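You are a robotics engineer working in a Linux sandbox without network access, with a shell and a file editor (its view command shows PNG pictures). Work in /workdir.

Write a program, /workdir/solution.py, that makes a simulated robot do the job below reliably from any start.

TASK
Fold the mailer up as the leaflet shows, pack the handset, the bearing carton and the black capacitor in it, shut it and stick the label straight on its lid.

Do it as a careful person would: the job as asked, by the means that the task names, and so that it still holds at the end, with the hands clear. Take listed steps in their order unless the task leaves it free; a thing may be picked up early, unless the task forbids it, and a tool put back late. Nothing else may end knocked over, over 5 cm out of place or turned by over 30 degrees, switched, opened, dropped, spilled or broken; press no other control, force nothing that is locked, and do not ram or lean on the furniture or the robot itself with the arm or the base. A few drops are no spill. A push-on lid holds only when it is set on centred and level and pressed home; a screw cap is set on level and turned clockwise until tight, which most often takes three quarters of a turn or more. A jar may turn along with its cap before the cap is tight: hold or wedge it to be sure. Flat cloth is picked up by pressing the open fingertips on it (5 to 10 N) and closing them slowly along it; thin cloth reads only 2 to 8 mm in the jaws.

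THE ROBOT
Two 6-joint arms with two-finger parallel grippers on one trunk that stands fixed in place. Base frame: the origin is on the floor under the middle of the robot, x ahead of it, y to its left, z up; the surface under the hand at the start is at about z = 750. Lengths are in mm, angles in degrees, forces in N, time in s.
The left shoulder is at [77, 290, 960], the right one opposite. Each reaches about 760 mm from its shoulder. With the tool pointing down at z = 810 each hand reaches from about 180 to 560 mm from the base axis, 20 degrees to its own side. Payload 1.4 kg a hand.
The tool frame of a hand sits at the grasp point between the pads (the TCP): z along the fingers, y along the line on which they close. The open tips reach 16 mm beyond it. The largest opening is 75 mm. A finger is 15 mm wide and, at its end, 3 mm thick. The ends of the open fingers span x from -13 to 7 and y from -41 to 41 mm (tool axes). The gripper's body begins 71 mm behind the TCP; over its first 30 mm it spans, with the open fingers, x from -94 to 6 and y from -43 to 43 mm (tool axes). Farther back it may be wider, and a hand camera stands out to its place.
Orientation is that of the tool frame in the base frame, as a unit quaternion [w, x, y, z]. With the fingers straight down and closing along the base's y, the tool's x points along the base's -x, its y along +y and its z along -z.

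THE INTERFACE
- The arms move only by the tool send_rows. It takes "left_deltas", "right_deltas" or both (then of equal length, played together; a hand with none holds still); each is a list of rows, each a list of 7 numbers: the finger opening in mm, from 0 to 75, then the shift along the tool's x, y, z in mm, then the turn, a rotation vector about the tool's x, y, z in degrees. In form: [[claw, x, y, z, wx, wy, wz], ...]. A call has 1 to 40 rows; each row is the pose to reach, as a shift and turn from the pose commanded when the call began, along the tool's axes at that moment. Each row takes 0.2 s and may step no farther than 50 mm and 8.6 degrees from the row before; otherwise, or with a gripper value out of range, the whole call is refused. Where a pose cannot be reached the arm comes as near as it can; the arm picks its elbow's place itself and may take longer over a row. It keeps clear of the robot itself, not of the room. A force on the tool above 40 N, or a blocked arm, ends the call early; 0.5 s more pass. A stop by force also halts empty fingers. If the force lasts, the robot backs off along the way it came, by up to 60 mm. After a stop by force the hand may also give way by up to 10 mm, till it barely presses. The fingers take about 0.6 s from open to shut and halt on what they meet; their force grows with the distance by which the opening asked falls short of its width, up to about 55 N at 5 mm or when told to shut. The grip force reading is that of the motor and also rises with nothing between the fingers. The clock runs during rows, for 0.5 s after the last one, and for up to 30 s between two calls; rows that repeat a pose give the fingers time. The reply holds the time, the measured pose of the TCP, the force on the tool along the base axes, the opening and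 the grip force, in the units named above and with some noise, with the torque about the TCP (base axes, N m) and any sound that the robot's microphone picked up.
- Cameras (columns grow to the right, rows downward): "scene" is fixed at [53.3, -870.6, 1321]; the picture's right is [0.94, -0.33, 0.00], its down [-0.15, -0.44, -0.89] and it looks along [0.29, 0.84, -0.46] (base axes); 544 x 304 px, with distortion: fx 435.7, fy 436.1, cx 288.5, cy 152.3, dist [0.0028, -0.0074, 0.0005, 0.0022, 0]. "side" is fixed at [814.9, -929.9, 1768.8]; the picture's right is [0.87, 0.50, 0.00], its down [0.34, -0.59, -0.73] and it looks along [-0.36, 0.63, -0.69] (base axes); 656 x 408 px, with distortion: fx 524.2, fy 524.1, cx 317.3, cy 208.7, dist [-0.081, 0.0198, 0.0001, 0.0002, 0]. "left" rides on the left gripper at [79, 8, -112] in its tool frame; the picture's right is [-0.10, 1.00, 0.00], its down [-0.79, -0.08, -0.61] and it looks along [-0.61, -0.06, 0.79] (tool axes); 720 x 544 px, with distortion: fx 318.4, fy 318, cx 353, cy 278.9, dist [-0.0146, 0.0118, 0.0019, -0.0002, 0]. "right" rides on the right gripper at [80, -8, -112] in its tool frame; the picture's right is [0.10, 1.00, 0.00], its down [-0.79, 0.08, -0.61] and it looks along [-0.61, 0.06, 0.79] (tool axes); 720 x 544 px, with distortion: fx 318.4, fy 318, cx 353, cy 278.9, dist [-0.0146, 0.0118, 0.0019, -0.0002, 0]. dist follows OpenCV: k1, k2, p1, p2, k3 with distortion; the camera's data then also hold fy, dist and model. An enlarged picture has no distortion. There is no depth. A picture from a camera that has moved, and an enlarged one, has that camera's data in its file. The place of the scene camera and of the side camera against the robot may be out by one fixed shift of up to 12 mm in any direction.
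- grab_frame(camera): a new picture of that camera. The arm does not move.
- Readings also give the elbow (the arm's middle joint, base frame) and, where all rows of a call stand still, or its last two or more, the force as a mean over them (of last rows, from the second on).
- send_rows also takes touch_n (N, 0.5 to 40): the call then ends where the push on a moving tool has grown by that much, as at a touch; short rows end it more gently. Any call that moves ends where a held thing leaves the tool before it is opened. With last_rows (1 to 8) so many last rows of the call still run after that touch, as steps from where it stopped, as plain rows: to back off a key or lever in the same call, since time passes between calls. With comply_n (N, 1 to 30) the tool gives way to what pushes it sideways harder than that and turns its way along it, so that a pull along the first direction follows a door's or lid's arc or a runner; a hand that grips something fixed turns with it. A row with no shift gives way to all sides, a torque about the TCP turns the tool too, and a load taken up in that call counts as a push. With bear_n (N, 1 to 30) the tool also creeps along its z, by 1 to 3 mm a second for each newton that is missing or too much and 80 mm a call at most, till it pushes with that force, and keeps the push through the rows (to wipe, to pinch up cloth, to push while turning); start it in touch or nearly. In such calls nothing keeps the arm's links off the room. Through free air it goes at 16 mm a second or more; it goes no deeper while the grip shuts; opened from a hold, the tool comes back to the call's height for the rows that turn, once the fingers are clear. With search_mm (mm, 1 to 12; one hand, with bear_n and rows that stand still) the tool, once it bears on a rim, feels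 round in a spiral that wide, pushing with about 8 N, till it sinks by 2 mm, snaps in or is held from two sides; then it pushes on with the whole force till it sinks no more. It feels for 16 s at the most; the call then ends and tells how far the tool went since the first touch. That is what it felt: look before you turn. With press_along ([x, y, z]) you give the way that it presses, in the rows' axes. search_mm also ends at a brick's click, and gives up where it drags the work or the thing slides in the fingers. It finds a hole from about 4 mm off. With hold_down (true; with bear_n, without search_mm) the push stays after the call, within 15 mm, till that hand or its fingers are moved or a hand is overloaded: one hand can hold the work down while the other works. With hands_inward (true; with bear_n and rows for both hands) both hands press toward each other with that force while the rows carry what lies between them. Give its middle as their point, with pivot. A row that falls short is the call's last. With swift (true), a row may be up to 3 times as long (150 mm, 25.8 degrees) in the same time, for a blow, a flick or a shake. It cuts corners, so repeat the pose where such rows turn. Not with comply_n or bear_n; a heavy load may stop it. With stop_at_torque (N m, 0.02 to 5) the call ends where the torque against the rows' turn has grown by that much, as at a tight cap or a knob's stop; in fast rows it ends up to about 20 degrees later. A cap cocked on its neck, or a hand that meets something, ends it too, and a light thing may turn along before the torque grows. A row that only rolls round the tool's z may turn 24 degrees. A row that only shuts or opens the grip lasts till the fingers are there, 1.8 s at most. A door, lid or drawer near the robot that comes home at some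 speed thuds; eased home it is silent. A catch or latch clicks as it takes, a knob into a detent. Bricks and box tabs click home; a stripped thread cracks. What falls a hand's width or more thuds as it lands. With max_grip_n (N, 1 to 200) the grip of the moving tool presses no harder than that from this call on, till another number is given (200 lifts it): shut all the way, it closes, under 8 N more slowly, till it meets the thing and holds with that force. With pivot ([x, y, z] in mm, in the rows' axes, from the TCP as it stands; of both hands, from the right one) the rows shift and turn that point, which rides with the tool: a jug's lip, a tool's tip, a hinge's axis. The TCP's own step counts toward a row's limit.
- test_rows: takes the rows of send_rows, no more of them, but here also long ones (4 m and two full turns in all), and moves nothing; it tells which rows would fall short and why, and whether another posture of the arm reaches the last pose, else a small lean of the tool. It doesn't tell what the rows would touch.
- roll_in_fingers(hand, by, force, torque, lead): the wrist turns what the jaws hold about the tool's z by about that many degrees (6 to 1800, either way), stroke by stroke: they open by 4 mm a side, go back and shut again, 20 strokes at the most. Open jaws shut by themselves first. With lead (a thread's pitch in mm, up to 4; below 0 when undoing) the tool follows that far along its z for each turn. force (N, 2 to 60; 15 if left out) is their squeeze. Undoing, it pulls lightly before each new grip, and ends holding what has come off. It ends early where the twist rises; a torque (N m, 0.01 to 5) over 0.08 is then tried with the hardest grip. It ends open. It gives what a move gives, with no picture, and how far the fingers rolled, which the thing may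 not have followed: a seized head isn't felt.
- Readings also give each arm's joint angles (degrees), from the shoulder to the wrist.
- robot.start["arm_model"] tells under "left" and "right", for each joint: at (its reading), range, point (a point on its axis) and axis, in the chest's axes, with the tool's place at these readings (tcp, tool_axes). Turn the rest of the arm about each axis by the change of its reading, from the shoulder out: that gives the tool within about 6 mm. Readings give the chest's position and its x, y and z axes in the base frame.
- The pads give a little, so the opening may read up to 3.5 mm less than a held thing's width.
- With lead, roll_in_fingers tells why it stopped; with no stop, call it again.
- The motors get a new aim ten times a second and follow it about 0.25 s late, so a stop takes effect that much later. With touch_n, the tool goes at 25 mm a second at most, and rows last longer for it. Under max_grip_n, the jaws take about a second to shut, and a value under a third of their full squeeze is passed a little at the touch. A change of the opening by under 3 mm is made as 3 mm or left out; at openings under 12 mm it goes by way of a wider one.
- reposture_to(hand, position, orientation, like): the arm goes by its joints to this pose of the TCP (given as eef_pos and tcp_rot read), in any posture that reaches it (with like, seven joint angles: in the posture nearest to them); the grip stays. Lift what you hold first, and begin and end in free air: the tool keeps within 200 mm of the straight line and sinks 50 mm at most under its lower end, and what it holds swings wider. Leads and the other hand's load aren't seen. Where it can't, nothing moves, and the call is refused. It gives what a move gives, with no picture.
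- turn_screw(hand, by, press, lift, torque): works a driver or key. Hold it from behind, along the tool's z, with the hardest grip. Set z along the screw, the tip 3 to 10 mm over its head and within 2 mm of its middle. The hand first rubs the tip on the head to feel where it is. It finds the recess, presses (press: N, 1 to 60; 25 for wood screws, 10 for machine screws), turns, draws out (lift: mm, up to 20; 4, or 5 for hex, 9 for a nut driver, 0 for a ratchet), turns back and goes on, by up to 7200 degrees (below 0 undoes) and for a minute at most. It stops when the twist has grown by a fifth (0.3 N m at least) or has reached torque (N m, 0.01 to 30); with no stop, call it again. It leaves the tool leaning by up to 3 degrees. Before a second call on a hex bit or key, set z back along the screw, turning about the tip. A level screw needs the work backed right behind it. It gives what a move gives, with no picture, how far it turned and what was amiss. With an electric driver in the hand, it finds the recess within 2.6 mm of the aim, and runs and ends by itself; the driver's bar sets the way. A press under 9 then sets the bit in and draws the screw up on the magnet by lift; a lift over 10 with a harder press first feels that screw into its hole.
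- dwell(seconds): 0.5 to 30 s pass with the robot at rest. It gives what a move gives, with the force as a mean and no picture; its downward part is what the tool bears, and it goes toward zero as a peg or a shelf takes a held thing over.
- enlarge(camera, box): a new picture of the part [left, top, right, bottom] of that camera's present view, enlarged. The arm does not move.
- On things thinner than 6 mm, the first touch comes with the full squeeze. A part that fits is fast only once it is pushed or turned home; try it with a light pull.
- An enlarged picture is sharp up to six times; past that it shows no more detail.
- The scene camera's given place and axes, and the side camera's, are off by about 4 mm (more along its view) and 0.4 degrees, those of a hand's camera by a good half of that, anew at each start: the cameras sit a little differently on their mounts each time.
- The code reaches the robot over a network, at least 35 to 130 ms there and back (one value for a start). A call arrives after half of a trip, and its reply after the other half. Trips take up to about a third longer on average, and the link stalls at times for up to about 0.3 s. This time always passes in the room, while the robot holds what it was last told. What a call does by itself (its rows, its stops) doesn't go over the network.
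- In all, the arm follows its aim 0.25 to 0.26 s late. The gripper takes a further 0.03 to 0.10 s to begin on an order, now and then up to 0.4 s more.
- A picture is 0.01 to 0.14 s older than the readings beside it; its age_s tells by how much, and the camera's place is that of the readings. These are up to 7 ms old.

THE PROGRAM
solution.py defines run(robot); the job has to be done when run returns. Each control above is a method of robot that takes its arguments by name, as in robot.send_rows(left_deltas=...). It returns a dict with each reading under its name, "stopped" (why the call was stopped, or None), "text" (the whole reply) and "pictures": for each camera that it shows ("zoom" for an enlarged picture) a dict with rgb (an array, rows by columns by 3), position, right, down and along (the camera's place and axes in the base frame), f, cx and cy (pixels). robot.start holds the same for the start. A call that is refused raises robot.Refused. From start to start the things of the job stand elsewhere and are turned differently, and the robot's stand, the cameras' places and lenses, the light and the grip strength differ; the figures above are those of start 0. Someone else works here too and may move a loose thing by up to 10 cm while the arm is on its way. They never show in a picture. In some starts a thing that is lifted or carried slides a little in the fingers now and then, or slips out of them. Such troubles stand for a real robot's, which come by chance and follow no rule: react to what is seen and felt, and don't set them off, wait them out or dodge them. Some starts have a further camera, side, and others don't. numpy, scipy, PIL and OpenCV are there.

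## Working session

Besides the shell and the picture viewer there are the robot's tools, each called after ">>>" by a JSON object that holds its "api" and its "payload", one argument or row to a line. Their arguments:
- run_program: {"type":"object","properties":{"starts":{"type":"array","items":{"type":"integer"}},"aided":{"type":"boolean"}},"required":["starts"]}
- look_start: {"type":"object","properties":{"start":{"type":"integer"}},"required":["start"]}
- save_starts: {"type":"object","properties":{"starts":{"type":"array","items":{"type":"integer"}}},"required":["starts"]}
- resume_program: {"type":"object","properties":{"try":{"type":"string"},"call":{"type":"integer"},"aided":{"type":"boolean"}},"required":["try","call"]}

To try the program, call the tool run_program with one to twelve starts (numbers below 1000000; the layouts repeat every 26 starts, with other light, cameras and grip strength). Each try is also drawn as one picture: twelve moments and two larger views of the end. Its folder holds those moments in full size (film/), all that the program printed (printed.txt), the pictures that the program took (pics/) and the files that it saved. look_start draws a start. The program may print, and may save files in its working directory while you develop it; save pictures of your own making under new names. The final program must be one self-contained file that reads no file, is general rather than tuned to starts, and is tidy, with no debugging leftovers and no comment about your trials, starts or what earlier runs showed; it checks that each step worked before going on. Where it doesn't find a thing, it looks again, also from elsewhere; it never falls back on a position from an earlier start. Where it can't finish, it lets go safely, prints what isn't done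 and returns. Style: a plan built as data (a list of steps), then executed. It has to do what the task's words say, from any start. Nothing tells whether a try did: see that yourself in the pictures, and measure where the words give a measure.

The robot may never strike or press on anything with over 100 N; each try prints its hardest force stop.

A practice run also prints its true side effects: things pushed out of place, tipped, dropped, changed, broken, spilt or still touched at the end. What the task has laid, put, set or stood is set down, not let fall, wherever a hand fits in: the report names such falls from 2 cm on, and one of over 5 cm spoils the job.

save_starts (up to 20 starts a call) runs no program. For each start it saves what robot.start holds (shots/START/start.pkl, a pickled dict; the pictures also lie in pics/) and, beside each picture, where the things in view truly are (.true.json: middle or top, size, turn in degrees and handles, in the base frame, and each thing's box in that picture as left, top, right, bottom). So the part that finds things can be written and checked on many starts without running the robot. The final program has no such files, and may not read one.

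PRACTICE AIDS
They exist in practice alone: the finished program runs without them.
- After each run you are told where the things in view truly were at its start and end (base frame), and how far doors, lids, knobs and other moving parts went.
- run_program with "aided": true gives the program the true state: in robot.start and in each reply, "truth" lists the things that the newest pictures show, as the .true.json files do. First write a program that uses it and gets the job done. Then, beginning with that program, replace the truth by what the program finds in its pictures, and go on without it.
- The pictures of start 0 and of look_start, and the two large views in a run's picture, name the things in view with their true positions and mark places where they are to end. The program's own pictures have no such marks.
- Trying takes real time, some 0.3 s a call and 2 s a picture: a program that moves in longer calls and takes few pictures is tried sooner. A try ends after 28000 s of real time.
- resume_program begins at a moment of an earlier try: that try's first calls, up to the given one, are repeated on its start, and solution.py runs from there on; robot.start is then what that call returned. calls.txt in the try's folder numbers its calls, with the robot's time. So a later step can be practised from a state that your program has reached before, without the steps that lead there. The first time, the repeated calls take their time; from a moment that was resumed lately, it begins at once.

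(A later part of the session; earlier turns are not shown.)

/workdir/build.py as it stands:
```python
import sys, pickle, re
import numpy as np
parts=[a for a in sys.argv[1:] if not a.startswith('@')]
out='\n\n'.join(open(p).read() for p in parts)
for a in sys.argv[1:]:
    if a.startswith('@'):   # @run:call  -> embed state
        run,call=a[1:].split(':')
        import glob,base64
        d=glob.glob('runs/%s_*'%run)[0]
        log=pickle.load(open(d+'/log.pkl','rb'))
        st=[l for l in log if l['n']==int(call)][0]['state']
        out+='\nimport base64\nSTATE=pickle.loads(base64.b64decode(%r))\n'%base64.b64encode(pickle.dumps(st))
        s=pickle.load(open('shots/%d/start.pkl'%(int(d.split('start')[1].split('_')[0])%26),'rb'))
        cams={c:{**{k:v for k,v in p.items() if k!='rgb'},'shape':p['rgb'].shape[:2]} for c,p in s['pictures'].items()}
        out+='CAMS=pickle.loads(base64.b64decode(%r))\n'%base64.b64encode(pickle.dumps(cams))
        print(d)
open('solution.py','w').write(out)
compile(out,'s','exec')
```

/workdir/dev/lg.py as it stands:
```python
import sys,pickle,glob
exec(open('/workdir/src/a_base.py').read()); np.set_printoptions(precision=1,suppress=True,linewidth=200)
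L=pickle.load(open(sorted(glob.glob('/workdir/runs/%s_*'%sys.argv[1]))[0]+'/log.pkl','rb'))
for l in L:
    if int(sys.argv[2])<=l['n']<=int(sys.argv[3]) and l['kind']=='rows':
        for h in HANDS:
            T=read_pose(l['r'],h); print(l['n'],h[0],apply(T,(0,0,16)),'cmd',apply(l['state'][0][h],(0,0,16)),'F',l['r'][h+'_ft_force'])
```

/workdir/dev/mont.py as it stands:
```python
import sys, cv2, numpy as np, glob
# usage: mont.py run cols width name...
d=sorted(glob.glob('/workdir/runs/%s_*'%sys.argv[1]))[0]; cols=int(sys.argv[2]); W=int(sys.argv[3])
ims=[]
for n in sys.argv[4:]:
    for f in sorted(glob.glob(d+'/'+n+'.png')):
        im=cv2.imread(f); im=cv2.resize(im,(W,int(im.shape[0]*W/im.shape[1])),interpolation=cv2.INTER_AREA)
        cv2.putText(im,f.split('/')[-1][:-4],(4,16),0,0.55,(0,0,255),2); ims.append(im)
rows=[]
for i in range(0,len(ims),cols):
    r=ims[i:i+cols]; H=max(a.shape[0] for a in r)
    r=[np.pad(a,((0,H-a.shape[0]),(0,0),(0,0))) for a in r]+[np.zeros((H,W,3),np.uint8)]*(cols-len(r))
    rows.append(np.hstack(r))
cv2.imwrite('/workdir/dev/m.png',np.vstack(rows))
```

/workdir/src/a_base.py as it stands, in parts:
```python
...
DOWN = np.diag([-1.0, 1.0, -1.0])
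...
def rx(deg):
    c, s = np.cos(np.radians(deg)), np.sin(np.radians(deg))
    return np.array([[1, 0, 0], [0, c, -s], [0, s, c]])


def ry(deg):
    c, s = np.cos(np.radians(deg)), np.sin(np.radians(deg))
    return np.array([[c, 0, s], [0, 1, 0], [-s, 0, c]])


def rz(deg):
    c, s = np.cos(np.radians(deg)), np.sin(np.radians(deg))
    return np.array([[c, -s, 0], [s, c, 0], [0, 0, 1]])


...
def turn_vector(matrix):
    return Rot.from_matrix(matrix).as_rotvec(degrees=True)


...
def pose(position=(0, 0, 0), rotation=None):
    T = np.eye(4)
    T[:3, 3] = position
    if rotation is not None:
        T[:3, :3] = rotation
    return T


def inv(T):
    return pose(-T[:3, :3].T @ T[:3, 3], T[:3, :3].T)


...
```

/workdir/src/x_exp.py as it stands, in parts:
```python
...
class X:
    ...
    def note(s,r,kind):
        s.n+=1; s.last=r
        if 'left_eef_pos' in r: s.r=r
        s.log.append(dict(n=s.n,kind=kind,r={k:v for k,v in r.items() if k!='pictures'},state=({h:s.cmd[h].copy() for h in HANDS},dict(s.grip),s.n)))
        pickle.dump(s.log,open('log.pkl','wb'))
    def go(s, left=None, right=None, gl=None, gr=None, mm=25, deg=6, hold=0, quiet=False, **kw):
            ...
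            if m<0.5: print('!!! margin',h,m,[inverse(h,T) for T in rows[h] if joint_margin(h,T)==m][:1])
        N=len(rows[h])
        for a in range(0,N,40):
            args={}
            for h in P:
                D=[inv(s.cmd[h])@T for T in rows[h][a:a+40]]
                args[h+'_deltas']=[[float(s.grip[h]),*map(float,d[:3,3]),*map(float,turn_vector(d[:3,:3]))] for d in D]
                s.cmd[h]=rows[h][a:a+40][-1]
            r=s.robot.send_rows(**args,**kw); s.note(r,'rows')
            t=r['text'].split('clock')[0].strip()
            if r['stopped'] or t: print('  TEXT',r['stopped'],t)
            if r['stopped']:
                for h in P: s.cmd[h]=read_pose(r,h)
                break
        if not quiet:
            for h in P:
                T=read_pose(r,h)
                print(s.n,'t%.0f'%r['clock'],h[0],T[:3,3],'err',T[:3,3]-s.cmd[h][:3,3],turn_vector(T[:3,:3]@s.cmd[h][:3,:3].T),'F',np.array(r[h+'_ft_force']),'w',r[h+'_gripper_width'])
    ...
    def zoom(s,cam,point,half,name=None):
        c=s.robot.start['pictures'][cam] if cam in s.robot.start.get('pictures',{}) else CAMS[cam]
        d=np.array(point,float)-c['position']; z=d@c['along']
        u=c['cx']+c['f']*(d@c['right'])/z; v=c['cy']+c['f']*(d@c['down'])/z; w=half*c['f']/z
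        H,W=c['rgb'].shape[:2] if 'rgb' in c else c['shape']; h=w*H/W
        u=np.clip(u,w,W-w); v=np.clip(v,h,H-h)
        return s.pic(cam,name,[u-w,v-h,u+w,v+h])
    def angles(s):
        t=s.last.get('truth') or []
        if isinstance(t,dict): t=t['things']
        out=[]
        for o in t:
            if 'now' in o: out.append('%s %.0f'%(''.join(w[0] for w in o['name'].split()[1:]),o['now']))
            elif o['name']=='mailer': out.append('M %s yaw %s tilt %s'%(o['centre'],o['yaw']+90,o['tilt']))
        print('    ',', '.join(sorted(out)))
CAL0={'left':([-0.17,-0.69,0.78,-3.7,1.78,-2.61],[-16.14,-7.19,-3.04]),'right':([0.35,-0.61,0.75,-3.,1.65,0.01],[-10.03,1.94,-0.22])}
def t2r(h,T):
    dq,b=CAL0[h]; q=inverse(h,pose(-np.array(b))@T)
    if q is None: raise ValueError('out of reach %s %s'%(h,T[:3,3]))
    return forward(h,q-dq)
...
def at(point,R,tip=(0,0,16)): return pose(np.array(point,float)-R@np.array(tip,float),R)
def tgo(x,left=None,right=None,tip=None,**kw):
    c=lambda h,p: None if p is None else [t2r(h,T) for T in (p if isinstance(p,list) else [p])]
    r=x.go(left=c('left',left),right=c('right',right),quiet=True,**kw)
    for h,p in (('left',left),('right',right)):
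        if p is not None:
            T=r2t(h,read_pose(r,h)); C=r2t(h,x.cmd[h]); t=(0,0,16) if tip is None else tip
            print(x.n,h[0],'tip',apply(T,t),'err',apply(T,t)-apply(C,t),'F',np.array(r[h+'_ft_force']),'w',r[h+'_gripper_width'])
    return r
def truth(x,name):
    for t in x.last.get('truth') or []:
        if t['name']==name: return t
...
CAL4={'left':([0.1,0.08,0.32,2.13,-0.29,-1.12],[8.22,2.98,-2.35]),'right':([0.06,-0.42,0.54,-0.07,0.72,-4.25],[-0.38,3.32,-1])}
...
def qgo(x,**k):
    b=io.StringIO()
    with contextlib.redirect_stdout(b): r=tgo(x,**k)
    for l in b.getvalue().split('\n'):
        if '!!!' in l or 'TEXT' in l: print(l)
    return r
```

>>> {"api": "run_program", "payload": {
  "starts": [4],
  "aided": true
}}

```text
start 4: the program ran to its end; ended at 22 s after 11 calls; force stops 0; side effects: post bearing on the floor; post box is still touched; picture: runs/014_start4/film.png
truly, at the start (base frame, mm): mailer middle [437.0, 10.0, 763.0], turned -90.0 degrees; handset middle [420.0, 396.0, 770.0], turned -44.0 degrees; mailer inside top [441.0, 10.0, 764.0], turned -90.0 degrees; bearing carton middle [320.0, 214.0, 770.0], turned 106.0 degrees; black capacitor middle [486.0, 304.0, 771.0], turned -36.0 degrees; label middle [477.0, -310.0, 837.0], turned -90.0 degrees; mailer right front ear middle [352.0, -98.0, 763.0], turned to -0.0 degrees (shut 90.0, open 0.0); mailer front wall middle [350.0, 10.0, 763.0], turned to 0.0 degrees (shut 90.0, open 0.0); mailer left front ear middle [352.0, 118.0, 763.0], turned to -0.0 degrees (shut 90.0, open 0.0); mailer left inner wall middle [437.0, 193.0, 763.0], turned to -0.0 degrees (shut 90.0, open 0.0); mailer left wall top middle [437.0, 160.0, 763.0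], turned to -0.0 degrees (shut 90.0, open 0.0); mailer left outer wall middle [437.0, 127.0, 763.0], turned to 0.0 degrees (shut 90.0, open 0.0); mailer right outer wall middle [437.0, -107.0, 763.0], turned to 0.0 degrees (shut 90.0, open 0.0); mailer right wall top middle [437.0, -140.0, 763.0], turned to -0.0 degrees (shut 90.0, open 0.0); mailer right inner wall middle [437.0, -173.0, 763.0], turned to -0.0 degrees (shut 90.0, open 0.0); mailer left back ear middle [522.0, 118.0, 763.0], turned to 0.0 degrees (shut 90.0, open 0.0)
truly, at the end (base frame, mm): mailer middle [374.0, 13.0, 763.0], turned -90.0 degrees; handset middle [420.0, 396.0, 770.0], turned -44.0 degrees; mailer inside top [378.0, 13.0, 764.0], turned -90.0 degrees; bearing carton middle [-57.0, 555.0, 8.0], turned 30.0 degrees; black capacitor middle [486.0, 304.0, 771.0], turned -36.0 degrees; label middle [477.0, -310.0, 837.0], turned -90.0 degrees; mailer right outer wall middle [375.0, -104.0, 763.0], turned to 0.0 degrees (shut 90.0, open 0.0); mailer right wall top middle [375.0, -137.0, 763.0], turned to 0.0 degrees (shut 90.0, open 0.0); mailer right front ear middle [289.0, -96.0, 763.0], turned to 0.0 degrees (shut 90.0, open 0.0); mailer left front ear middle [287.0, 121.0, 763.0], turned to 0.0 degrees (shut 90.0, open 0.0); mailer front wall middle [287.0, 13.0, 763.0], turned to 0.0 degrees (shut 90.0, open 0.0); mailer right back ear middle [460.0, -94.0, 763.0], turned to 0.0 degrees (shut 90.0, open 0.0); mailer right inner wall middle [375.0, -170.0, 763.0], turned to 0.0 degrees (shut 90.0, open 0.0); mailer back wall middle [461.0, 14.0, 763.0], turned to 0.0 degrees (shut 90.0, open 0.0); mailer left outer wall middle [373.0, 130.0, 763.0], turned to 0.0 degrees (shut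 90.0, open 0.0); mailer left wall top middle [372.0, 164.0, 763.0], turned to -0.0 degrees (shut 90.0, open 0.0)
truly, parts that move: mailer right front ear turns from 90 (shut) to 0 (open) degrees: -0 at the start, -0 to -0 on the way, 0 at the end; mailer front wall turns from 90 (shut) to 0 (open) degrees: 0 at the start, 0 to 0 on the way, 0 at the end; mailer left front ear turns from 90 (shut) to 0 (open) degrees: -0 at the start, -0 to -0 on the way, 0 at the end; mailer left inner wall turns from 90 (shut) to 0 (open) degrees: -0 at the start, -0 to -0 on the way, 0 at the end; mailer left wall top turns from 90 (shut) to 0 (open) degrees: -0 at the start, -0 to -0 on the way, -0 at the end; mailer left outer wall turns from 90 (shut) to 0 (open) degrees: 0 at the start, 0 to 0 on the way, 0 at the end; mailer right outer wall turns from 90 (shut) to 0 (open) degrees: 0 at the start, 0 to 0 on the way, 0 at the end; mailer right wall top turns from 90 (shut) to 0 (open) degrees: -0 at the start, -0 to -0 on the way, 0 at the end
3 l tip [442.9 193.5 760.5] err [22.9 -1.5  5.5] F [ 4.8 -0.8  1.7] w 0.0
3 r tip [ 446.4 -174.8  762.3] err [26.4  0.2  7.3] F [ 4.9 -0.2  4.5] w 0.0
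     M [373.0, 9.0, 763.0] yaw 1.0 tilt 0, lbe 0, liw 0, llw 0, low 0, lwt -0, rbe 0, riw 0, rlw 0, row 0, rwt 0
9 l tip [262.1  74.9 809.4] err [-4.8  2.7 58.4] F [-0.8  1.4  0.6] w 0.0
10 l tip [274.3  75.2 836.9] err [-5.2  2.8 52.9] F [ 0.9 -2.2 -1.4] w 0.0
     M [374.0, 13.0, 763.0] yaw 0.0 tilt 0, bw 0, fw 0, lfe 0, low 0, lwt -0, rbe 0, rfe 0, riw 0, row 0, rwt 0
```

```bash
cd /workdir
python3 - <<'E'
s=open('src/x_exp.py').read()
s=s.replace("""            r=s.robot.send_rows(**args,**kw); s.note(r,'rows')
""","""            r=s.robot.test_rows(**args); s.note(r,'test')
            if 'every row' not in r['text']: print('  TEXT test',s.n,r['text'][:400])
            r=s.robot.send_rows(**args,**kw); s.note(r,'rows')
""")
open('src/x_exp.py','w').write(s)
E
python3 dev/lg.py 014 6 9; python3 dev/mont.py 014 2 600 a10 film/11*
cat > exp/e9.py <<'E'
def run(robot):
    CAL0.update(CAL4)
    x=X(robot,STATE); M=pose((373,9,763),rz(1))
    R=ry(-30)@rz(-90)@DOWN; tip=(-1,3,16)
    for name,T in [('a',M@at((-140,65,60),R,tip)),('b',M@at((-135,65,-12),R,tip)),('c',M@at((-135,65,-12),ry(-15)@rz(-90)@DOWN,tip)),('d',M@at((-135,65,-12),rz(-90)@DOWN,tip)),('e',M@at((-135,65,-12),rx(-20)@rz(-90)@DOWN,tip)),('f',M@at((-135,65,-12),rx(-30)@ry(-30)@rz(-90)@DOWN,tip))]:
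        d=inv(x.cmd['left'])@t2r('left',T)
        print(name,robot.test_rows(left_deltas=[[0,*map(float,d[:3,3]),*map(float,turn_vector(d[:3,:3]))]])['text'][:300])
E
python3 build.py src/a_base.py src/x_exp.py exp/e9.py @014:6
```

```text
6 l [439.9 192.5 815.3] cmd [443.5 189.8 822.6] F [0.0, 0.0, -1.5]
6 r [361.  -47.5 765.5] cmd [355.6 -49.7 741. ] F [-1.9, -5.7, 13.5]
7 l [224.2  58.5 823.9] cmd [224.2  59.4 825. ] F [0.4, -0.1, 0.1]
7 r [361.  -47.1 765.6] cmd [355.6 -49.7 741. ] F [-1.0, -4.9, 12.2]
8 l [225.4  56.1 813. ] cmd [229.5  59.2 752.8] F [0.3, -2.1, 1.1]
8 r [361.  -47.1 765.6] cmd [355.6 -49.7 741. ] F [-1.1, -4.5, 11.2]
9 l [255.4  63.2 811.9] cmd [260.5  60.3 753.4] F [-0.8, 1.4, 0.6]
9 r [361.  -47.1 765.6] cmd [355.6 -49.7 741. ] F [-1.1, -4.7, 11.1]
runs/014_start4
```

>>> {"api": "resume_program", "payload": {
  "try": "014_start4",
  "call": 6
}}

```text
start 4: the program ran to its end; ended at 13 s after 6 calls; force stops 0; side effects: post bearing on the floor; post box is still touched; picture: runs/015_start4/film.png
truly, at the start (base frame, mm): mailer middle [437.0, 10.0, 763.0], turned -90.0 degrees; handset middle [420.0, 396.0, 770.0], turned -44.0 degrees; mailer inside top [441.0, 10.0, 764.0], turned -90.0 degrees; bearing carton middle [320.0, 214.0, 770.0], turned 106.0 degrees; black capacitor middle [486.0, 304.0, 771.0], turned -36.0 degrees; label middle [477.0, -310.0, 837.0], turned -90.0 degrees; mailer right front ear middle [352.0, -98.0, 763.0], turned to -0.0 degrees (shut 90.0, open 0.0); mailer front wall middle [350.0, 10.0, 763.0], turned to 0.0 degrees (shut 90.0, open 0.0); mailer left front ear middle [352.0, 118.0, 763.0], turned to -0.0 degrees (shut 90.0, open 0.0); mailer left inner wall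 middle [437.0, 193.0, 763.0], turned to -0.0 degrees (shut 90.0, open 0.0); mailer left wall top middle [437.0, 160.0, 763.0], turned to -0.0 degrees (shut 90.0, open 0.0); mailer left outer wall middle [437.0, 127.0, 763.0], turned to 0.0 degrees (shut 90.0, open 0.0); mailer right outer wall middle [437.0, -107.0, 763.0], turned to 0.0 degrees (shut 90.0, open 0.0); mailer right wall top middle [437.0, -140.0, 763.0], turned to -0.0 degrees (shut 90.0, open 0.0); mailer right inner wall middle [437.0, -173.0, 763.0], turned to -0.0 degrees (shut 90.0, open 0.0); mailer left back ear middle [522.0, 118.0, 763.0], turned to 0.0 degrees (shut 90.0, open 0.0)
truly, at the end (base frame, mm): mailer middle [374.0, 13.0, 763.0], turned -89.0 degrees; handset middle [420.0, 396.0, 770.0], turned -44.0 degrees; mailer inside top [378.0, 13.0, 764.0], turned -89.0 degrees; bearing carton middle [-57.0, 555.0, 8.0], turned 30.0 degrees; black capacitor middle [486.0, 304.0, 771.0], turned -36.0 degrees; label middle [477.0, -310.0, 837.0], turned -90.0 degrees; mailer right outer wall middle [375.0, -104.0, 763.0], turned to 0.0 degrees (shut 90.0, open 0.0); mailer right wall top middle [375.0, -137.0, 763.0], turned to 0.0 degrees (shut 90.0, open 0.0); mailer right front ear middle [289.0, -96.0, 763.0], turned to 0.0 degrees (shut 90.0, open 0.0); mailer left inner wall middle [372.0, 196.0, 763.0], turned to 0.0 degrees (shut 90.0, open 0.0); mailer left wall top middle [372.0, 163.0, 763.0], turned to -0.0 degrees (shut 90.0, open 0.0); mailer left back ear middle [458.0, 122.0, 763.0], turned to 0.0 degrees (shut 90.0, open 0.0); mailer front wall middle [287.0, 12.0, 763.0], turned to 0.0 degrees (shut 90.0, open 0.0); mailer right back ear middle [460.0, -95.0, 763.0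], turned to 0.0 degrees (shut 90.0, open 0.0); mailer right inner wall middle [375.0, -170.0, 763.0], turned to 0.0 degrees (shut 90.0, open 0.0); mailer left outer wall middle [373.0, 130.0, 763.0], turned to 0.0 degrees (shut 90.0, open 0.0)
truly, parts that move: mailer right front ear turns from 90 (shut) to 0 (open) degrees: -0 at the start, -0 to -0 on the way, 0 at the end; mailer front wall turns from 90 (shut) to 0 (open) degrees: 0 at the start, 0 to 0 on the way, 0 at the end; mailer left front ear turns from 90 (shut) to 0 (open) degrees: -0 at the start, -0 to -0 on the way, -0 at the end; mailer left inner wall turns from 90 (shut) to 0 (open) degrees: -0 at the start, -0 to -0 on the way, 0 at the end; mailer left wall top turns from 90 (shut) to 0 (open) degrees: -0 at the start, -0 to -0 on the way, -0 at the end; mailer left outer wall turns from 90 (shut) to 0 (open) degrees: 0 at the start, 0 to 0 on the way, 0 at the end; mailer right outer wall turns from 90 (shut) to 0 (open) degrees: 0 at the start, 0 to 0 on the way, 0 at the end; mailer right wall top turns from 90 (shut) to 0 (open) degrees: -0 at the start, -0 to -0 on the way, 0 at the end
a every row is in reach
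b left hand would fall short: row 1 (row 1: the arm would meet the robot's body; short by 18.0 mm and 6.0 degrees; no clear posture reaches the last pose from here; it does with the tool turned by [-1.0, 30.0, -2.0] degrees about the base axes)
c every row is in reach
d every row is in reach
e every row is in reach
f left hand would fall short: row 1 (row 1: the arm would meet the robot's body; short by 46.0 mm and 15.0 degrees; no clear posture reaches the last pose from here; it does with the tool turned by [-1.0, 25.0, -16.0] degrees about the base axes)
```

View /workdir/dev/m.png

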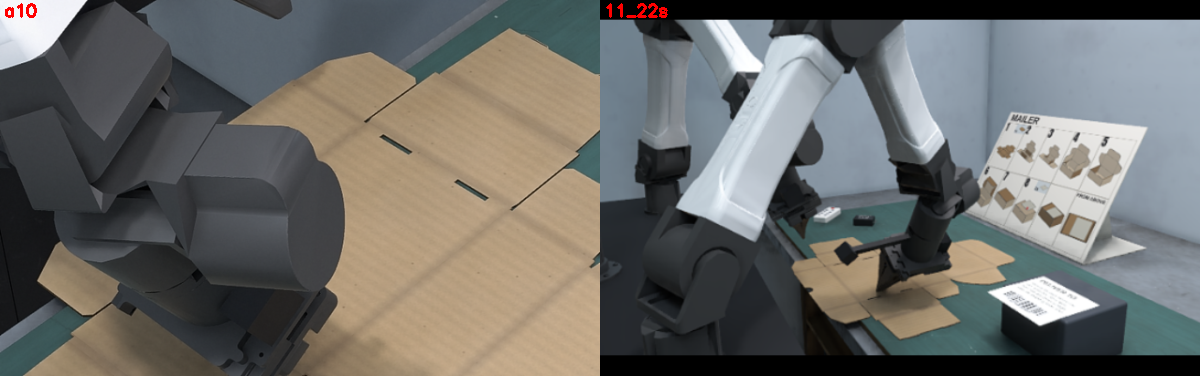

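```bash
cd /workdir && cat > exp/e9.py <<'E'
def run(robot):
    CAL0.update(CAL4)
    x=X(robot,STATE); M=pose((374,13,763),rz(1))
    T=lambda **k: qgo(x,**k)
    R=ry(-17)@rz(-90)@DOWN; tip=(-1,3,16)
    def arc(a,r): return M@at((-56-r*np.cos(np.radians(a)),65,r*np.sin(np.radians(a))),ry(-17+min(a,90)/5)@rz(-90)@DOWN,tip)
    T(left=M@at((-135,65,60),R,tip),tip=tip)
    T(left=M@at((-130,65,-25),R,tip),mm=10,tip=tip)
    tgo(x,left=M@at((-108,65,-25),R,tip),mm=10,tip=tip)
    tgo(x,left=[arc(a,42) for a in range(0,31,5)],mm=6,tip=tip)
    x.zoom('side',(350,10,780),170,'a%d'%x.n); x.angles()
    if truth(x,'mailer front wall')['now']<8: return
    prev=30
    for A in (60,90,120):
        tgo(x,left=[arc(a,42) for a in range(prev,A+1,10)],mm=10,tip=tip)
        x.zoom('side',(350,10,780),170,'a%d'%x.n); x.angles()
        prev=max(A-70,10)
        T(left=[arc(a,42) for a in range(A,prev-1,-10)],mm=10,tip=tip)
        x.zoom('side',(350,10,780),170,'a%d'%x.n); x.angles()
    T(left=[arc(a,42) for a in range(prev,20,-10)],mm=10,tip=tip)
    x.zoom('side',(350,10,780),170,'a%d'%x.n); x.angles()
    x.note(robot.dwell(seconds=20),'dwell')
    x.zoom('side',(350,10,780),170,'a%d'%x.n); x.angles()
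E
python3 build.py src/a_base.py src/x_exp.py exp/e9.py @014:6
```

```text
runs/014_start4
```

>>> {"api": "resume_program", "payload": {
  "try": "014_start4",
  "call": 6,
  "aided": true
}}

```text
start 4: the program ran to its end; ended at 24 s after 9 calls; force stops 0; side effects: post bearing on the floor; post box is still touched; picture: runs/016_start4/film.png
truly, at the start (base frame, mm): mailer middle [437.0, 10.0, 763.0], turned -90.0 degrees; handset middle [420.0, 396.0, 770.0], turned -44.0 degrees; mailer inside top [441.0, 10.0, 764.0], turned -90.0 degrees; bearing carton middle [320.0, 214.0, 770.0], turned 106.0 degrees; black capacitor middle [486.0, 304.0, 771.0], turned -36.0 degrees; label middle [477.0, -310.0, 837.0], turned -90.0 degrees; mailer right front ear middle [352.0, -98.0, 763.0], turned to -0.0 degrees (shut 90.0, open 0.0); mailer front wall middle [350.0, 10.0, 763.0], turned to 0.0 degrees (shut 90.0, open 0.0); mailer left front ear middle [352.0, 118.0, 763.0], turned to -0.0 degrees (shut 90.0, open 0.0); mailer left inner wall middle [437.0, 193.0, 763.0], turned to -0.0 degrees (shut 90.0, open 0.0); mailer left wall top middle [437.0, 160.0, 763.0], turned to -0.0 degrees (shut 90.0, open 0.0); mailer left outer wall middle [437.0, 127.0, 763.0], turned to 0.0 degrees (shut 90.0, open 0.0); mailer right outer wall middle [437.0, -107.0, 763.0], turned to 0.0 degrees (shut 90.0, open 0.0); mailer right wall top middle [437.0, -140.0, 763.0], turned to -0.0 degrees (shut 90.0, open 0.0); mailer right inner wall middle [437.0, -173.0, 763.0], turned to -0.0 degrees (shut 90.0, open 0.0); mailer left back ear middle [522.0, 118.0, 763.0], turned to 0.0 degrees (shut 90.0, open 0.0)
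truly, at the end (base frame, mm): mailer middle [381.0, 16.0, 763.0], turned -93.0 degrees; handset middle [420.0, 396.0, 770.0], turned -44.0 degrees; mailer inside top [385.0, 16.0, 764.0], turned -93.0 degrees; black capacitor middle [486.0, 304.0, 771.0], turned -36.0 degrees; label middle [477.0, -310.0, 837.0], turned -90.0 degrees; mailer right outer wall middle [373.0, -101.0, 763.0], turned to 0.0 degrees (shut 90.0, open 0.0); mailer left front ear middle [302.0, 129.0, 763.0], turned to 0.0 degrees (shut 90.0, open 0.0); mailer front wall middle [294.0, 21.0, 763.0], turned to 0.5 degrees (shut 90.0, open 0.0); mailer right wall top middle [371.0, -134.0, 763.0], turned to 0.0 degrees (shut 90.0, open 0.0); mailer right front ear middle [289.0, -87.0, 763.0], turned to 0.0 degrees (shut 90.0, open 0.0); mailer right back ear middle [459.0, -97.0, 763.0], turned to 0.0 degrees (shut 90.0, open 0.0); mailer right inner wall middle [369.0, -167.0, 763.0], turned to 0.0 degrees (shut 90.0, open 0.0); mailer back wall middle [467.0, 11.0, 763.0], turned to 0.0 degrees (shut 90.0, open 0.0); mailer left outer wall middle [388.0, 133.0, 763.0], turned to 0.0 degrees (shut 90.0, open 0.0); mailer left wall top middle [390.0, 166.0, 763.0], turned to 0.0 degrees (shut 90.0, open 0.0); packing board middle [519.0, 10.0, 756.0], turned -90.0 degrees
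truly, parts that move: mailer right front ear turns from 90 (shut) to 0 (open) degrees: -0 at the start, -0 to -0 on the way, 0 at the end; mailer front wall turns from 90 (shut) to 0 (open) degrees: 0 at the start, 0 to 0.5 on the way, 0.5 at the end; mailer left front ear turns from 90 (shut) to 0 (open) degrees: -0 at the start, -0 to -0 on the way, 0 at the end; mailer left inner wall turns from 90 (shut) to 0 (open) degrees: -0 at the start, -0 to -0 on the way, 0 at the end; mailer left wall top turns from 90 (shut) to 0 (open) degrees: -0 at the start, -0 to -0 on the way, 0 at the end; mailer left outer wall turns from 90 (shut) to 0 (open) degrees: 0 at the start, 0 to 0 on the way, 0 at the end; mailer right outer wall turns from 90 (shut) to 0 (open) degrees: 0 at the start, 0 to 0 on the way, 0 at the end; mailer right wall top turns from 90 (shut) to 0 (open) degrees: -0 at the start, -0 to -0 on the way, 0 at the end
12 l tip [258.1  78.3 738.9] err [-6.8  2.2  0.9] F [-2.3  0.7  0.4] w 0.0
14 l tip [278.3  79.3 780.2] err [-2.2  3.  -3.8] F [ 0.5  1.4 -1. ] w 0.0
     M [381.0, 16.0, 763.0] yaw -3.0 tilt 0, bw 0, fw 0, lfe 0, low 0, lwt 0, rbe 0, rfe 0, riw 0, row 0, rwt 0
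```

```bash
cd /workdir
cat > exp/e10.py <<'E'
def run(robot):
    x=X(robot,STATE); R=rx(-8)@DOWN; tip=(-1,38,16)
    def look(): x.zoom('side',(337,30,790),140,'a%d'%x.n); x.angles()
    P=lambda y,z,R=R: at((337,y,z),R,tip)
    tgo(x,left=P(90,800),mm=5,tip=tip); look()
    tgo(x,left=P(75,810),mm=5,tip=tip); look()
    tgo(x,left=P(50,810),mm=5,tip=tip); look()
    tgo(x,left=P(130,810),mm=10,tip=tip); look()
    tgo(x,left=P(20,810),mm=10,tip=tip); look()
    tgo(x,left=P(130,810),mm=10,tip=tip); look()
E
python3 build.py src/a_base.py src/x_exp.py exp/e10.py @009:25
```

```text
runs/009_start0
```

>>> {"api": "resume_program", "payload": {
  "try": "009_start0",
  "call": 25,
  "aided": true
}}

```text
start 0: the program ran to its end; ended at 54 s after 18 calls; force stops 0; side effects: post box is still touched; picture: runs/017_start0/film.png
truly, at the start (base frame, mm): mailer middle [337.0, -90.0, 763.0], turned -90.0 degrees; handset middle [257.0, 289.0, 770.0], turned 30.0 degrees; mailer inside top [341.0, -90.0, 764.0], turned -90.0 degrees; bearing carton middle [340.0, 298.0, 770.0], turned -171.0 degrees; black capacitor middle [414.0, 258.0, 771.0], turned 12.0 degrees; label middle [377.0, -410.0, 837.0], turned -90.0 degrees; mailer left inner wall middle [337.0, 93.0, 763.0], turned to -0.0 degrees (shut 90.0, open 0.0); mailer left wall top middle [337.0, 60.0, 763.0], turned to -0.0 degrees (shut 90.0, open 0.0); mailer left outer wall middle [337.0, 27.0, 763.0], turned to 0.0 degrees (shut 90.0, open 0.0); mailer left front ear middle [252.0, 18.0, 763.0], turned to -0.0 degrees (shut 90.0, open 0.0); mailer front wall middle [250.0, -90.0, 763.0], turned to 0.0 degrees (shut 90.0, open 0.0); mailer left back ear middle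 [422.0, 18.0, 763.0], turned to 0.0 degrees (shut 90.0, open 0.0); mailer right front ear middle [252.0, -198.0, 763.0], turned to -0.0 degrees (shut 90.0, open 0.0); mailer right outer wall middle [337.0, -207.0, 763.0], turned to 0.0 degrees (shut 90.0, open 0.0); mailer right wall top middle [337.0, -240.0, 763.0], turned to -0.0 degrees (shut 90.0, open 0.0); mailer back wall middle [424.0, -90.0, 763.0], turned to -0.0 degrees (shut 90.0, open 0.0)
truly, at the end (base frame, mm): mailer middle [338.0, -102.0, 763.0], turned -90.0 degrees; handset middle [257.0, 289.0, 770.0], turned 30.0 degrees; mailer inside top [342.0, -102.0, 764.0], turned -90.0 degrees; bearing carton middle [340.0, 298.0, 770.0], turned -171.0 degrees; black capacitor middle [414.0, 258.0, 771.0], turned 12.0 degrees; label middle [377.0, -410.0, 837.0], turned -90.0 degrees; mailer left inner wall middle [338.0, 81.0, 764.0], turned to 1.0 degrees (shut 90.0, open 0.0); mailer right outer wall middle [339.0, -219.0, 763.0], turned to 0.0 degrees (shut 90.0, open 0.0); mailer back wall middle [426.0, -102.0, 763.0], turned to 0.0 degrees (shut 90.0, open 0.0); packing board middle [419.0, -90.0, 756.0], turned -90.0 degrees; mailer front wall middle [252.0, -102.0, 763.0], turned to 0.0 degrees (shut 90.0, open 0.0); mailer left wall top middle [338.0, 48.0, 763.0], turned to 0.8 degrees (shut 90.0, open 0.0); mailer right back ear middle [424.0, -210.0, 763.0], turned to 0.0 degrees (shut 90.0, open 0.0); mailer right front ear middle [253.0, -210.0, 763.0], turned to 0.0 degrees (shut 90.0, open 0.0); mailer right wall top middle [339.0, -252.0, 763.0], turned to 0.0 degrees (shut 90.0, open 0.0); mailer left outer wall middle [338.0, 15.0, 763.0], turned to -0.0 degrees (shut 90.0, open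 0.0)
truly, parts that move: mailer left inner wall turns from 90 (shut) to 0 (open) degrees: -0 at the start, -0 to 5.6 on the way, 1 at the end; mailer left wall top turns from 90 (shut) to 0 (open) degrees: -0 at the start, -0 to 5.6 on the way, 0.8 at the end; mailer left outer wall turns from 90 (shut) to 0 (open) degrees: 0 at the start, 0 to 3.9 on the way, -0 at the end; mailer left front ear turns from 90 (shut) to 0 (open) degrees: -0 at the start, -0 to -0 on the way, 0 at the end; mailer front wall turns from 90 (shut) to 0 (open) degrees: 0 at the start, 0 to 0 on the way, 0 at the end; mailer left back ear turns from 90 (shut) to 0 (open) degrees: 0 at the start, 0 to 0 on the way, 0 at the end; mailer right front ear turns from 90 (shut) to 0 (open) degrees: -0 at the start, -0 to -0 on the way, 0 at the end; mailer right outer wall turns from 90 (shut) to 0 (open) degrees: 0 at the start, 0 to 0 on the way, 0 at the end
27 l tip [335.6  95.8 792.8] err [-1.4  5.8 -7.2] F [-0.7  0.1 -2.6] w 75.1
     M [338.0, -102.0, 763.0] yaw 0.0 tilt 0, bw 0, fw 0, lbe 0, lfe 0, liw 1, low -0, lwt 1, rbe 0, row 0
30 l tip [338.   78.4 808. ] err [ 1.   3.4 -2. ] F [-3.2  1.5  0.4] w 75.1
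     M [338.0, -102.0, 763.0] yaw 0.0 tilt 0, bw 0, fw 0, lbe 0, lfe 0, liw 1, low -0, lwt 1, rbe 0, row 0
33 l tip [339.7  51.9 811.8] err [2.7 1.9 1.8] F [-1.   1.6  0.7] w 75.1
     M [338.0, -102.0, 763.0] yaw 0.0 tilt 0, bw 0, fw 0, lbe 0, lfe 0, liw 1, low -0, lwt 1, rbe 0, row 0
36 l tip [336.9 130.3 807.5] err [-0.1  0.3 -2.5] F [ 2.2 -1.5 -0.6] w 75.1
     M [338.0, -102.0, 763.0] yaw 0.0 tilt 0, bw 0, fw 0, liw 1, low -0, lwt 1, rbe 0, rfe 0, row 0, rwt 0
  TEXT test 38 left hand would fall short: row 10, 11 (row 10: the arm would meet the other arm; short by 10.0 mm and 0.0 degrees; no clear posture reaches the last pose from here; it does with the tool turned by [-1.0, 15.0, -2.0] degrees about the base axes)
39 l tip [337.8  43.  811.6] err [ 0.8 23.   1.6] F [-1.8  1.8  0.5] w 75.1
     M [338.0, -102.0, 763.0] yaw 0.0 tilt 0, bw 0, fw 0, lbe 0, lfe 0, liw 1, low -0, lwt 1, rbe 0, row 0
42 l tip [335.8 152.  807.5] err [-1.2 22.  -2.5] F [ 1.9 -1.1 -0.9] w 75.1
     M [338.0, -102.0, 763.0] yaw 0.0 tilt 0, bw 0, fw 0, liw 1, low -0, lwt 1, rbe 0, rfe 0, row 0, rwt 0
```

```bash
cd /workdir
cat > exp/e11.py <<'E'
def run(robot):
    CAL0.update(CAL4)
    x=X(robot,STATE); M=pose((374,13,763),rz(1))
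    def look(): x.zoom('side',(310,90,790),120,'a%d'%x.n); x.angles()
    R=rx(-50)@DOWN; tip=(-1,38,16)
    P=lambda p,R=R,tip=tip: at(p,R,tip)
    qgo(x,left=P((300,180,800)),gl=75)
    tgo(x,left=[P((268,170,770)),P((268,160,745))],mm=10,tip=tip)
    tgo(x,left=P((270,122,745)),mm=8,tip=tip); look()
    tgo(x,left=P((275,116,765)),mm=5,tip=tip); look()
    tgo(x,left=P((280,110,785)),mm=5,tip=tip); look()
    tgo(x,left=P((285,95,800)),mm=5,tip=tip); look()
E
python3 build.py src/a_base.py src/x_exp.py exp/e11.py @014:6
```

```text
runs/014_start4
```

>>> {"api": "resume_program", "payload": {
  "try": "014_start4",
  "call": 6,
  "aided": true
}}

```text
start 4: the program ran to its end; ended at 26 s after 16 calls; force stops 1, the hardest at 40 N; side effects: post bearing on the floor; post box is still touched; post box left front ear is still touched; picture: runs/018_start4/film.png
truly, at the start (base frame, mm): mailer middle [437.0, 10.0, 763.0], turned -90.0 degrees; handset middle [420.0, 396.0, 770.0], turned -44.0 degrees; mailer inside top [441.0, 10.0, 764.0], turned -90.0 degrees; bearing carton middle [320.0, 214.0, 770.0], turned 106.0 degrees; black capacitor middle [486.0, 304.0, 771.0], turned -36.0 degrees; label middle [477.0, -310.0, 837.0], turned -90.0 degrees; mailer right front ear middle [352.0, -98.0, 763.0], turned to -0.0 degrees (shut 90.0, open 0.0); mailer front wall middle [350.0, 10.0, 763.0], turned to 0.0 degrees (shut 90.0, open 0.0); mailer left front ear middle [352.0, 118.0, 763.0], turned to -0.0 degrees (shut 90.0, open 0.0); mailer left inner wall middle [437.0, 193.0, 763.0], turned to -0.0 degrees (shut 90.0, open 0.0); mailer left wall top middle [437.0, 160.0, 763.0], turned to -0.0 degrees (shut 90.0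, open 0.0); mailer left outer wall middle [437.0, 127.0, 763.0], turned to 0.0 degrees (shut 90.0, open 0.0); mailer right outer wall middle [437.0, -107.0, 763.0], turned to 0.0 degrees (shut 90.0, open 0.0); mailer right wall top middle [437.0, -140.0, 763.0], turned to -0.0 degrees (shut 90.0, open 0.0); mailer right inner wall middle [437.0, -173.0, 763.0], turned to -0.0 degrees (shut 90.0, open 0.0); mailer left back ear middle [522.0, 118.0, 763.0], turned to 0.0 degrees (shut 90.0, open 0.0)
truly, at the end (base frame, mm): mailer middle [376.0, 0.0, 764.0], turned -87.0 degrees; handset middle [420.0, 396.0, 770.0], turned -44.0 degrees; mailer inside top [380.0, 0.0, 765.0], turned -87.0 degrees; black capacitor middle [486.0, 304.0, 771.0], turned -36.0 degrees; label middle [477.0, -310.0, 837.0], turned -90.0 degrees; mailer left front ear middle [286.0, 91.0, 786.0], turned to 57.4 degrees (shut 90.0, open 0.0); mailer right outer wall middle [383.0, -117.0, 763.0], turned to 0.7 degrees (shut 90.0, open 0.0); mailer right front ear middle [297.0, -113.0, 764.0], turned to 0.6 degrees (shut 90.0, open 0.0); mailer front wall middle [290.0, -5.0, 765.0], turned to 1.2 degrees (shut 90.0, open 0.0); mailer right wall top middle [385.0, -151.0, 763.0], turned to 0.0 degrees (shut 90.0, open 0.0); mailer right back ear middle [468.0, -104.0, 763.0], turned to 0.7 degrees (shut 90.0, open 0.0); mailer left outer wall middle [370.0, 116.0, 765.0], turned to -0.0 degrees (shut 90.0, open 0.0); mailer back wall middle [463.0, 4.0, 764.0], turned to -0.0 degrees (shut 90.0, open 0.0); mailer right inner wall middle [386.0, -183.0, 763.0], turned to 0.0 degrees (shut 90.0, open 0.0); mailer left wall top middle [368.0, 150.0, 765.0], turned to -0.0 degrees (shut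 90.0, open 0.0); mailer left inner wall middle [366.0, 182.0, 766.0], turned to 0.0 degrees (shut 90.0, open 0.0)
truly, parts that move: mailer right front ear turns from 90 (shut) to 0 (open) degrees: -0 at the start, -0 to 0.6 on the way, 0.6 at the end; mailer front wall turns from 90 (shut) to 0 (open) degrees: 0 at the start, 0 to 1.2 on the way, 1.2 at the end; mailer left front ear turns from 90 (shut) to 0 (open) degrees: -0 at the start, -0 to 57.4 on the way, 57.4 at the end; mailer left inner wall turns from 90 (shut) to 0 (open) degrees: -0 at the start, -0 to -0 on the way, 0 at the end; mailer left wall top turns from 90 (shut) to 0 (open) degrees: -0 at the start, -0 to -0 on the way, -0 at the end; mailer left outer wall turns from 90 (shut) to 0 (open) degrees: 0 at the start, 0 to 0 on the way, -0 at the end; mailer right outer wall turns from 90 (shut) to 0 (open) degrees: 0 at the start, 0 to 0.7 on the way, 0.7 at the end; mailer right wall top turns from 90 (shut) to 0 (open) degrees: -0 at the start, -0 to -0 on the way, 0 at the end
10 l tip [271.8 160.8 747.9] err [3.8 0.8 2.9] F [-0.5  2.3  6.1] w 74.4
  TEXT stopped in row 5 (left hand): the force on the tool passed its limit at 40 N (the readings are from after the stop); the commanded pose is now the measured one 
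12 l tip [271.9 141.6 748.5] err [0. 0. 0.] F [-1.   0.8  1.6] w 74.4
     M [374.0, 14.0, 763.0] yaw 0.0 tilt 0, bw -0, fw 0, lfe 0, liw 0, low 0, lwt -0, rbe 0, rfe 0, riw 0, row 0, rwt 0
15 l tip [269.7 119.  760.8] err [-5.3  3.  -4.2] F [-0.5  1.1 -1.9] w 74.4
     M [376.0, 0.0, 764.0] yaw 3.0 tilt 0, bw -0, fw 0, lfe 10, liw 0, low -0, lwt -0, rbe 0, rfe 0, riw 0, row 0, rwt 0
18 l tip [274.  112.5 780.7] err [-6.   2.5 -4.3] F [ 1.1 -0.3 -3.8] w 74.6
     M [376.0, 0.0, 764.0] yaw 3.0 tilt 1, bw -0, fw 1, lfe 32, liw 0, low -0, lwt -0, rbe 1, rfe 1, riw 0, row 1, rwt 0
21 l tip [277.5  98.  793.2] err [-7.5  3.  -6.8] F [-0.2  1.5 -1.6] w 74.6
     M [376.0, 0.0, 764.0] yaw 3.0 tilt 1, bw -0, fw 1, lfe 57, liw 0, low -0, lwt -0, rbe 1, rfe 1, riw 0, row 1, rwt 0
```

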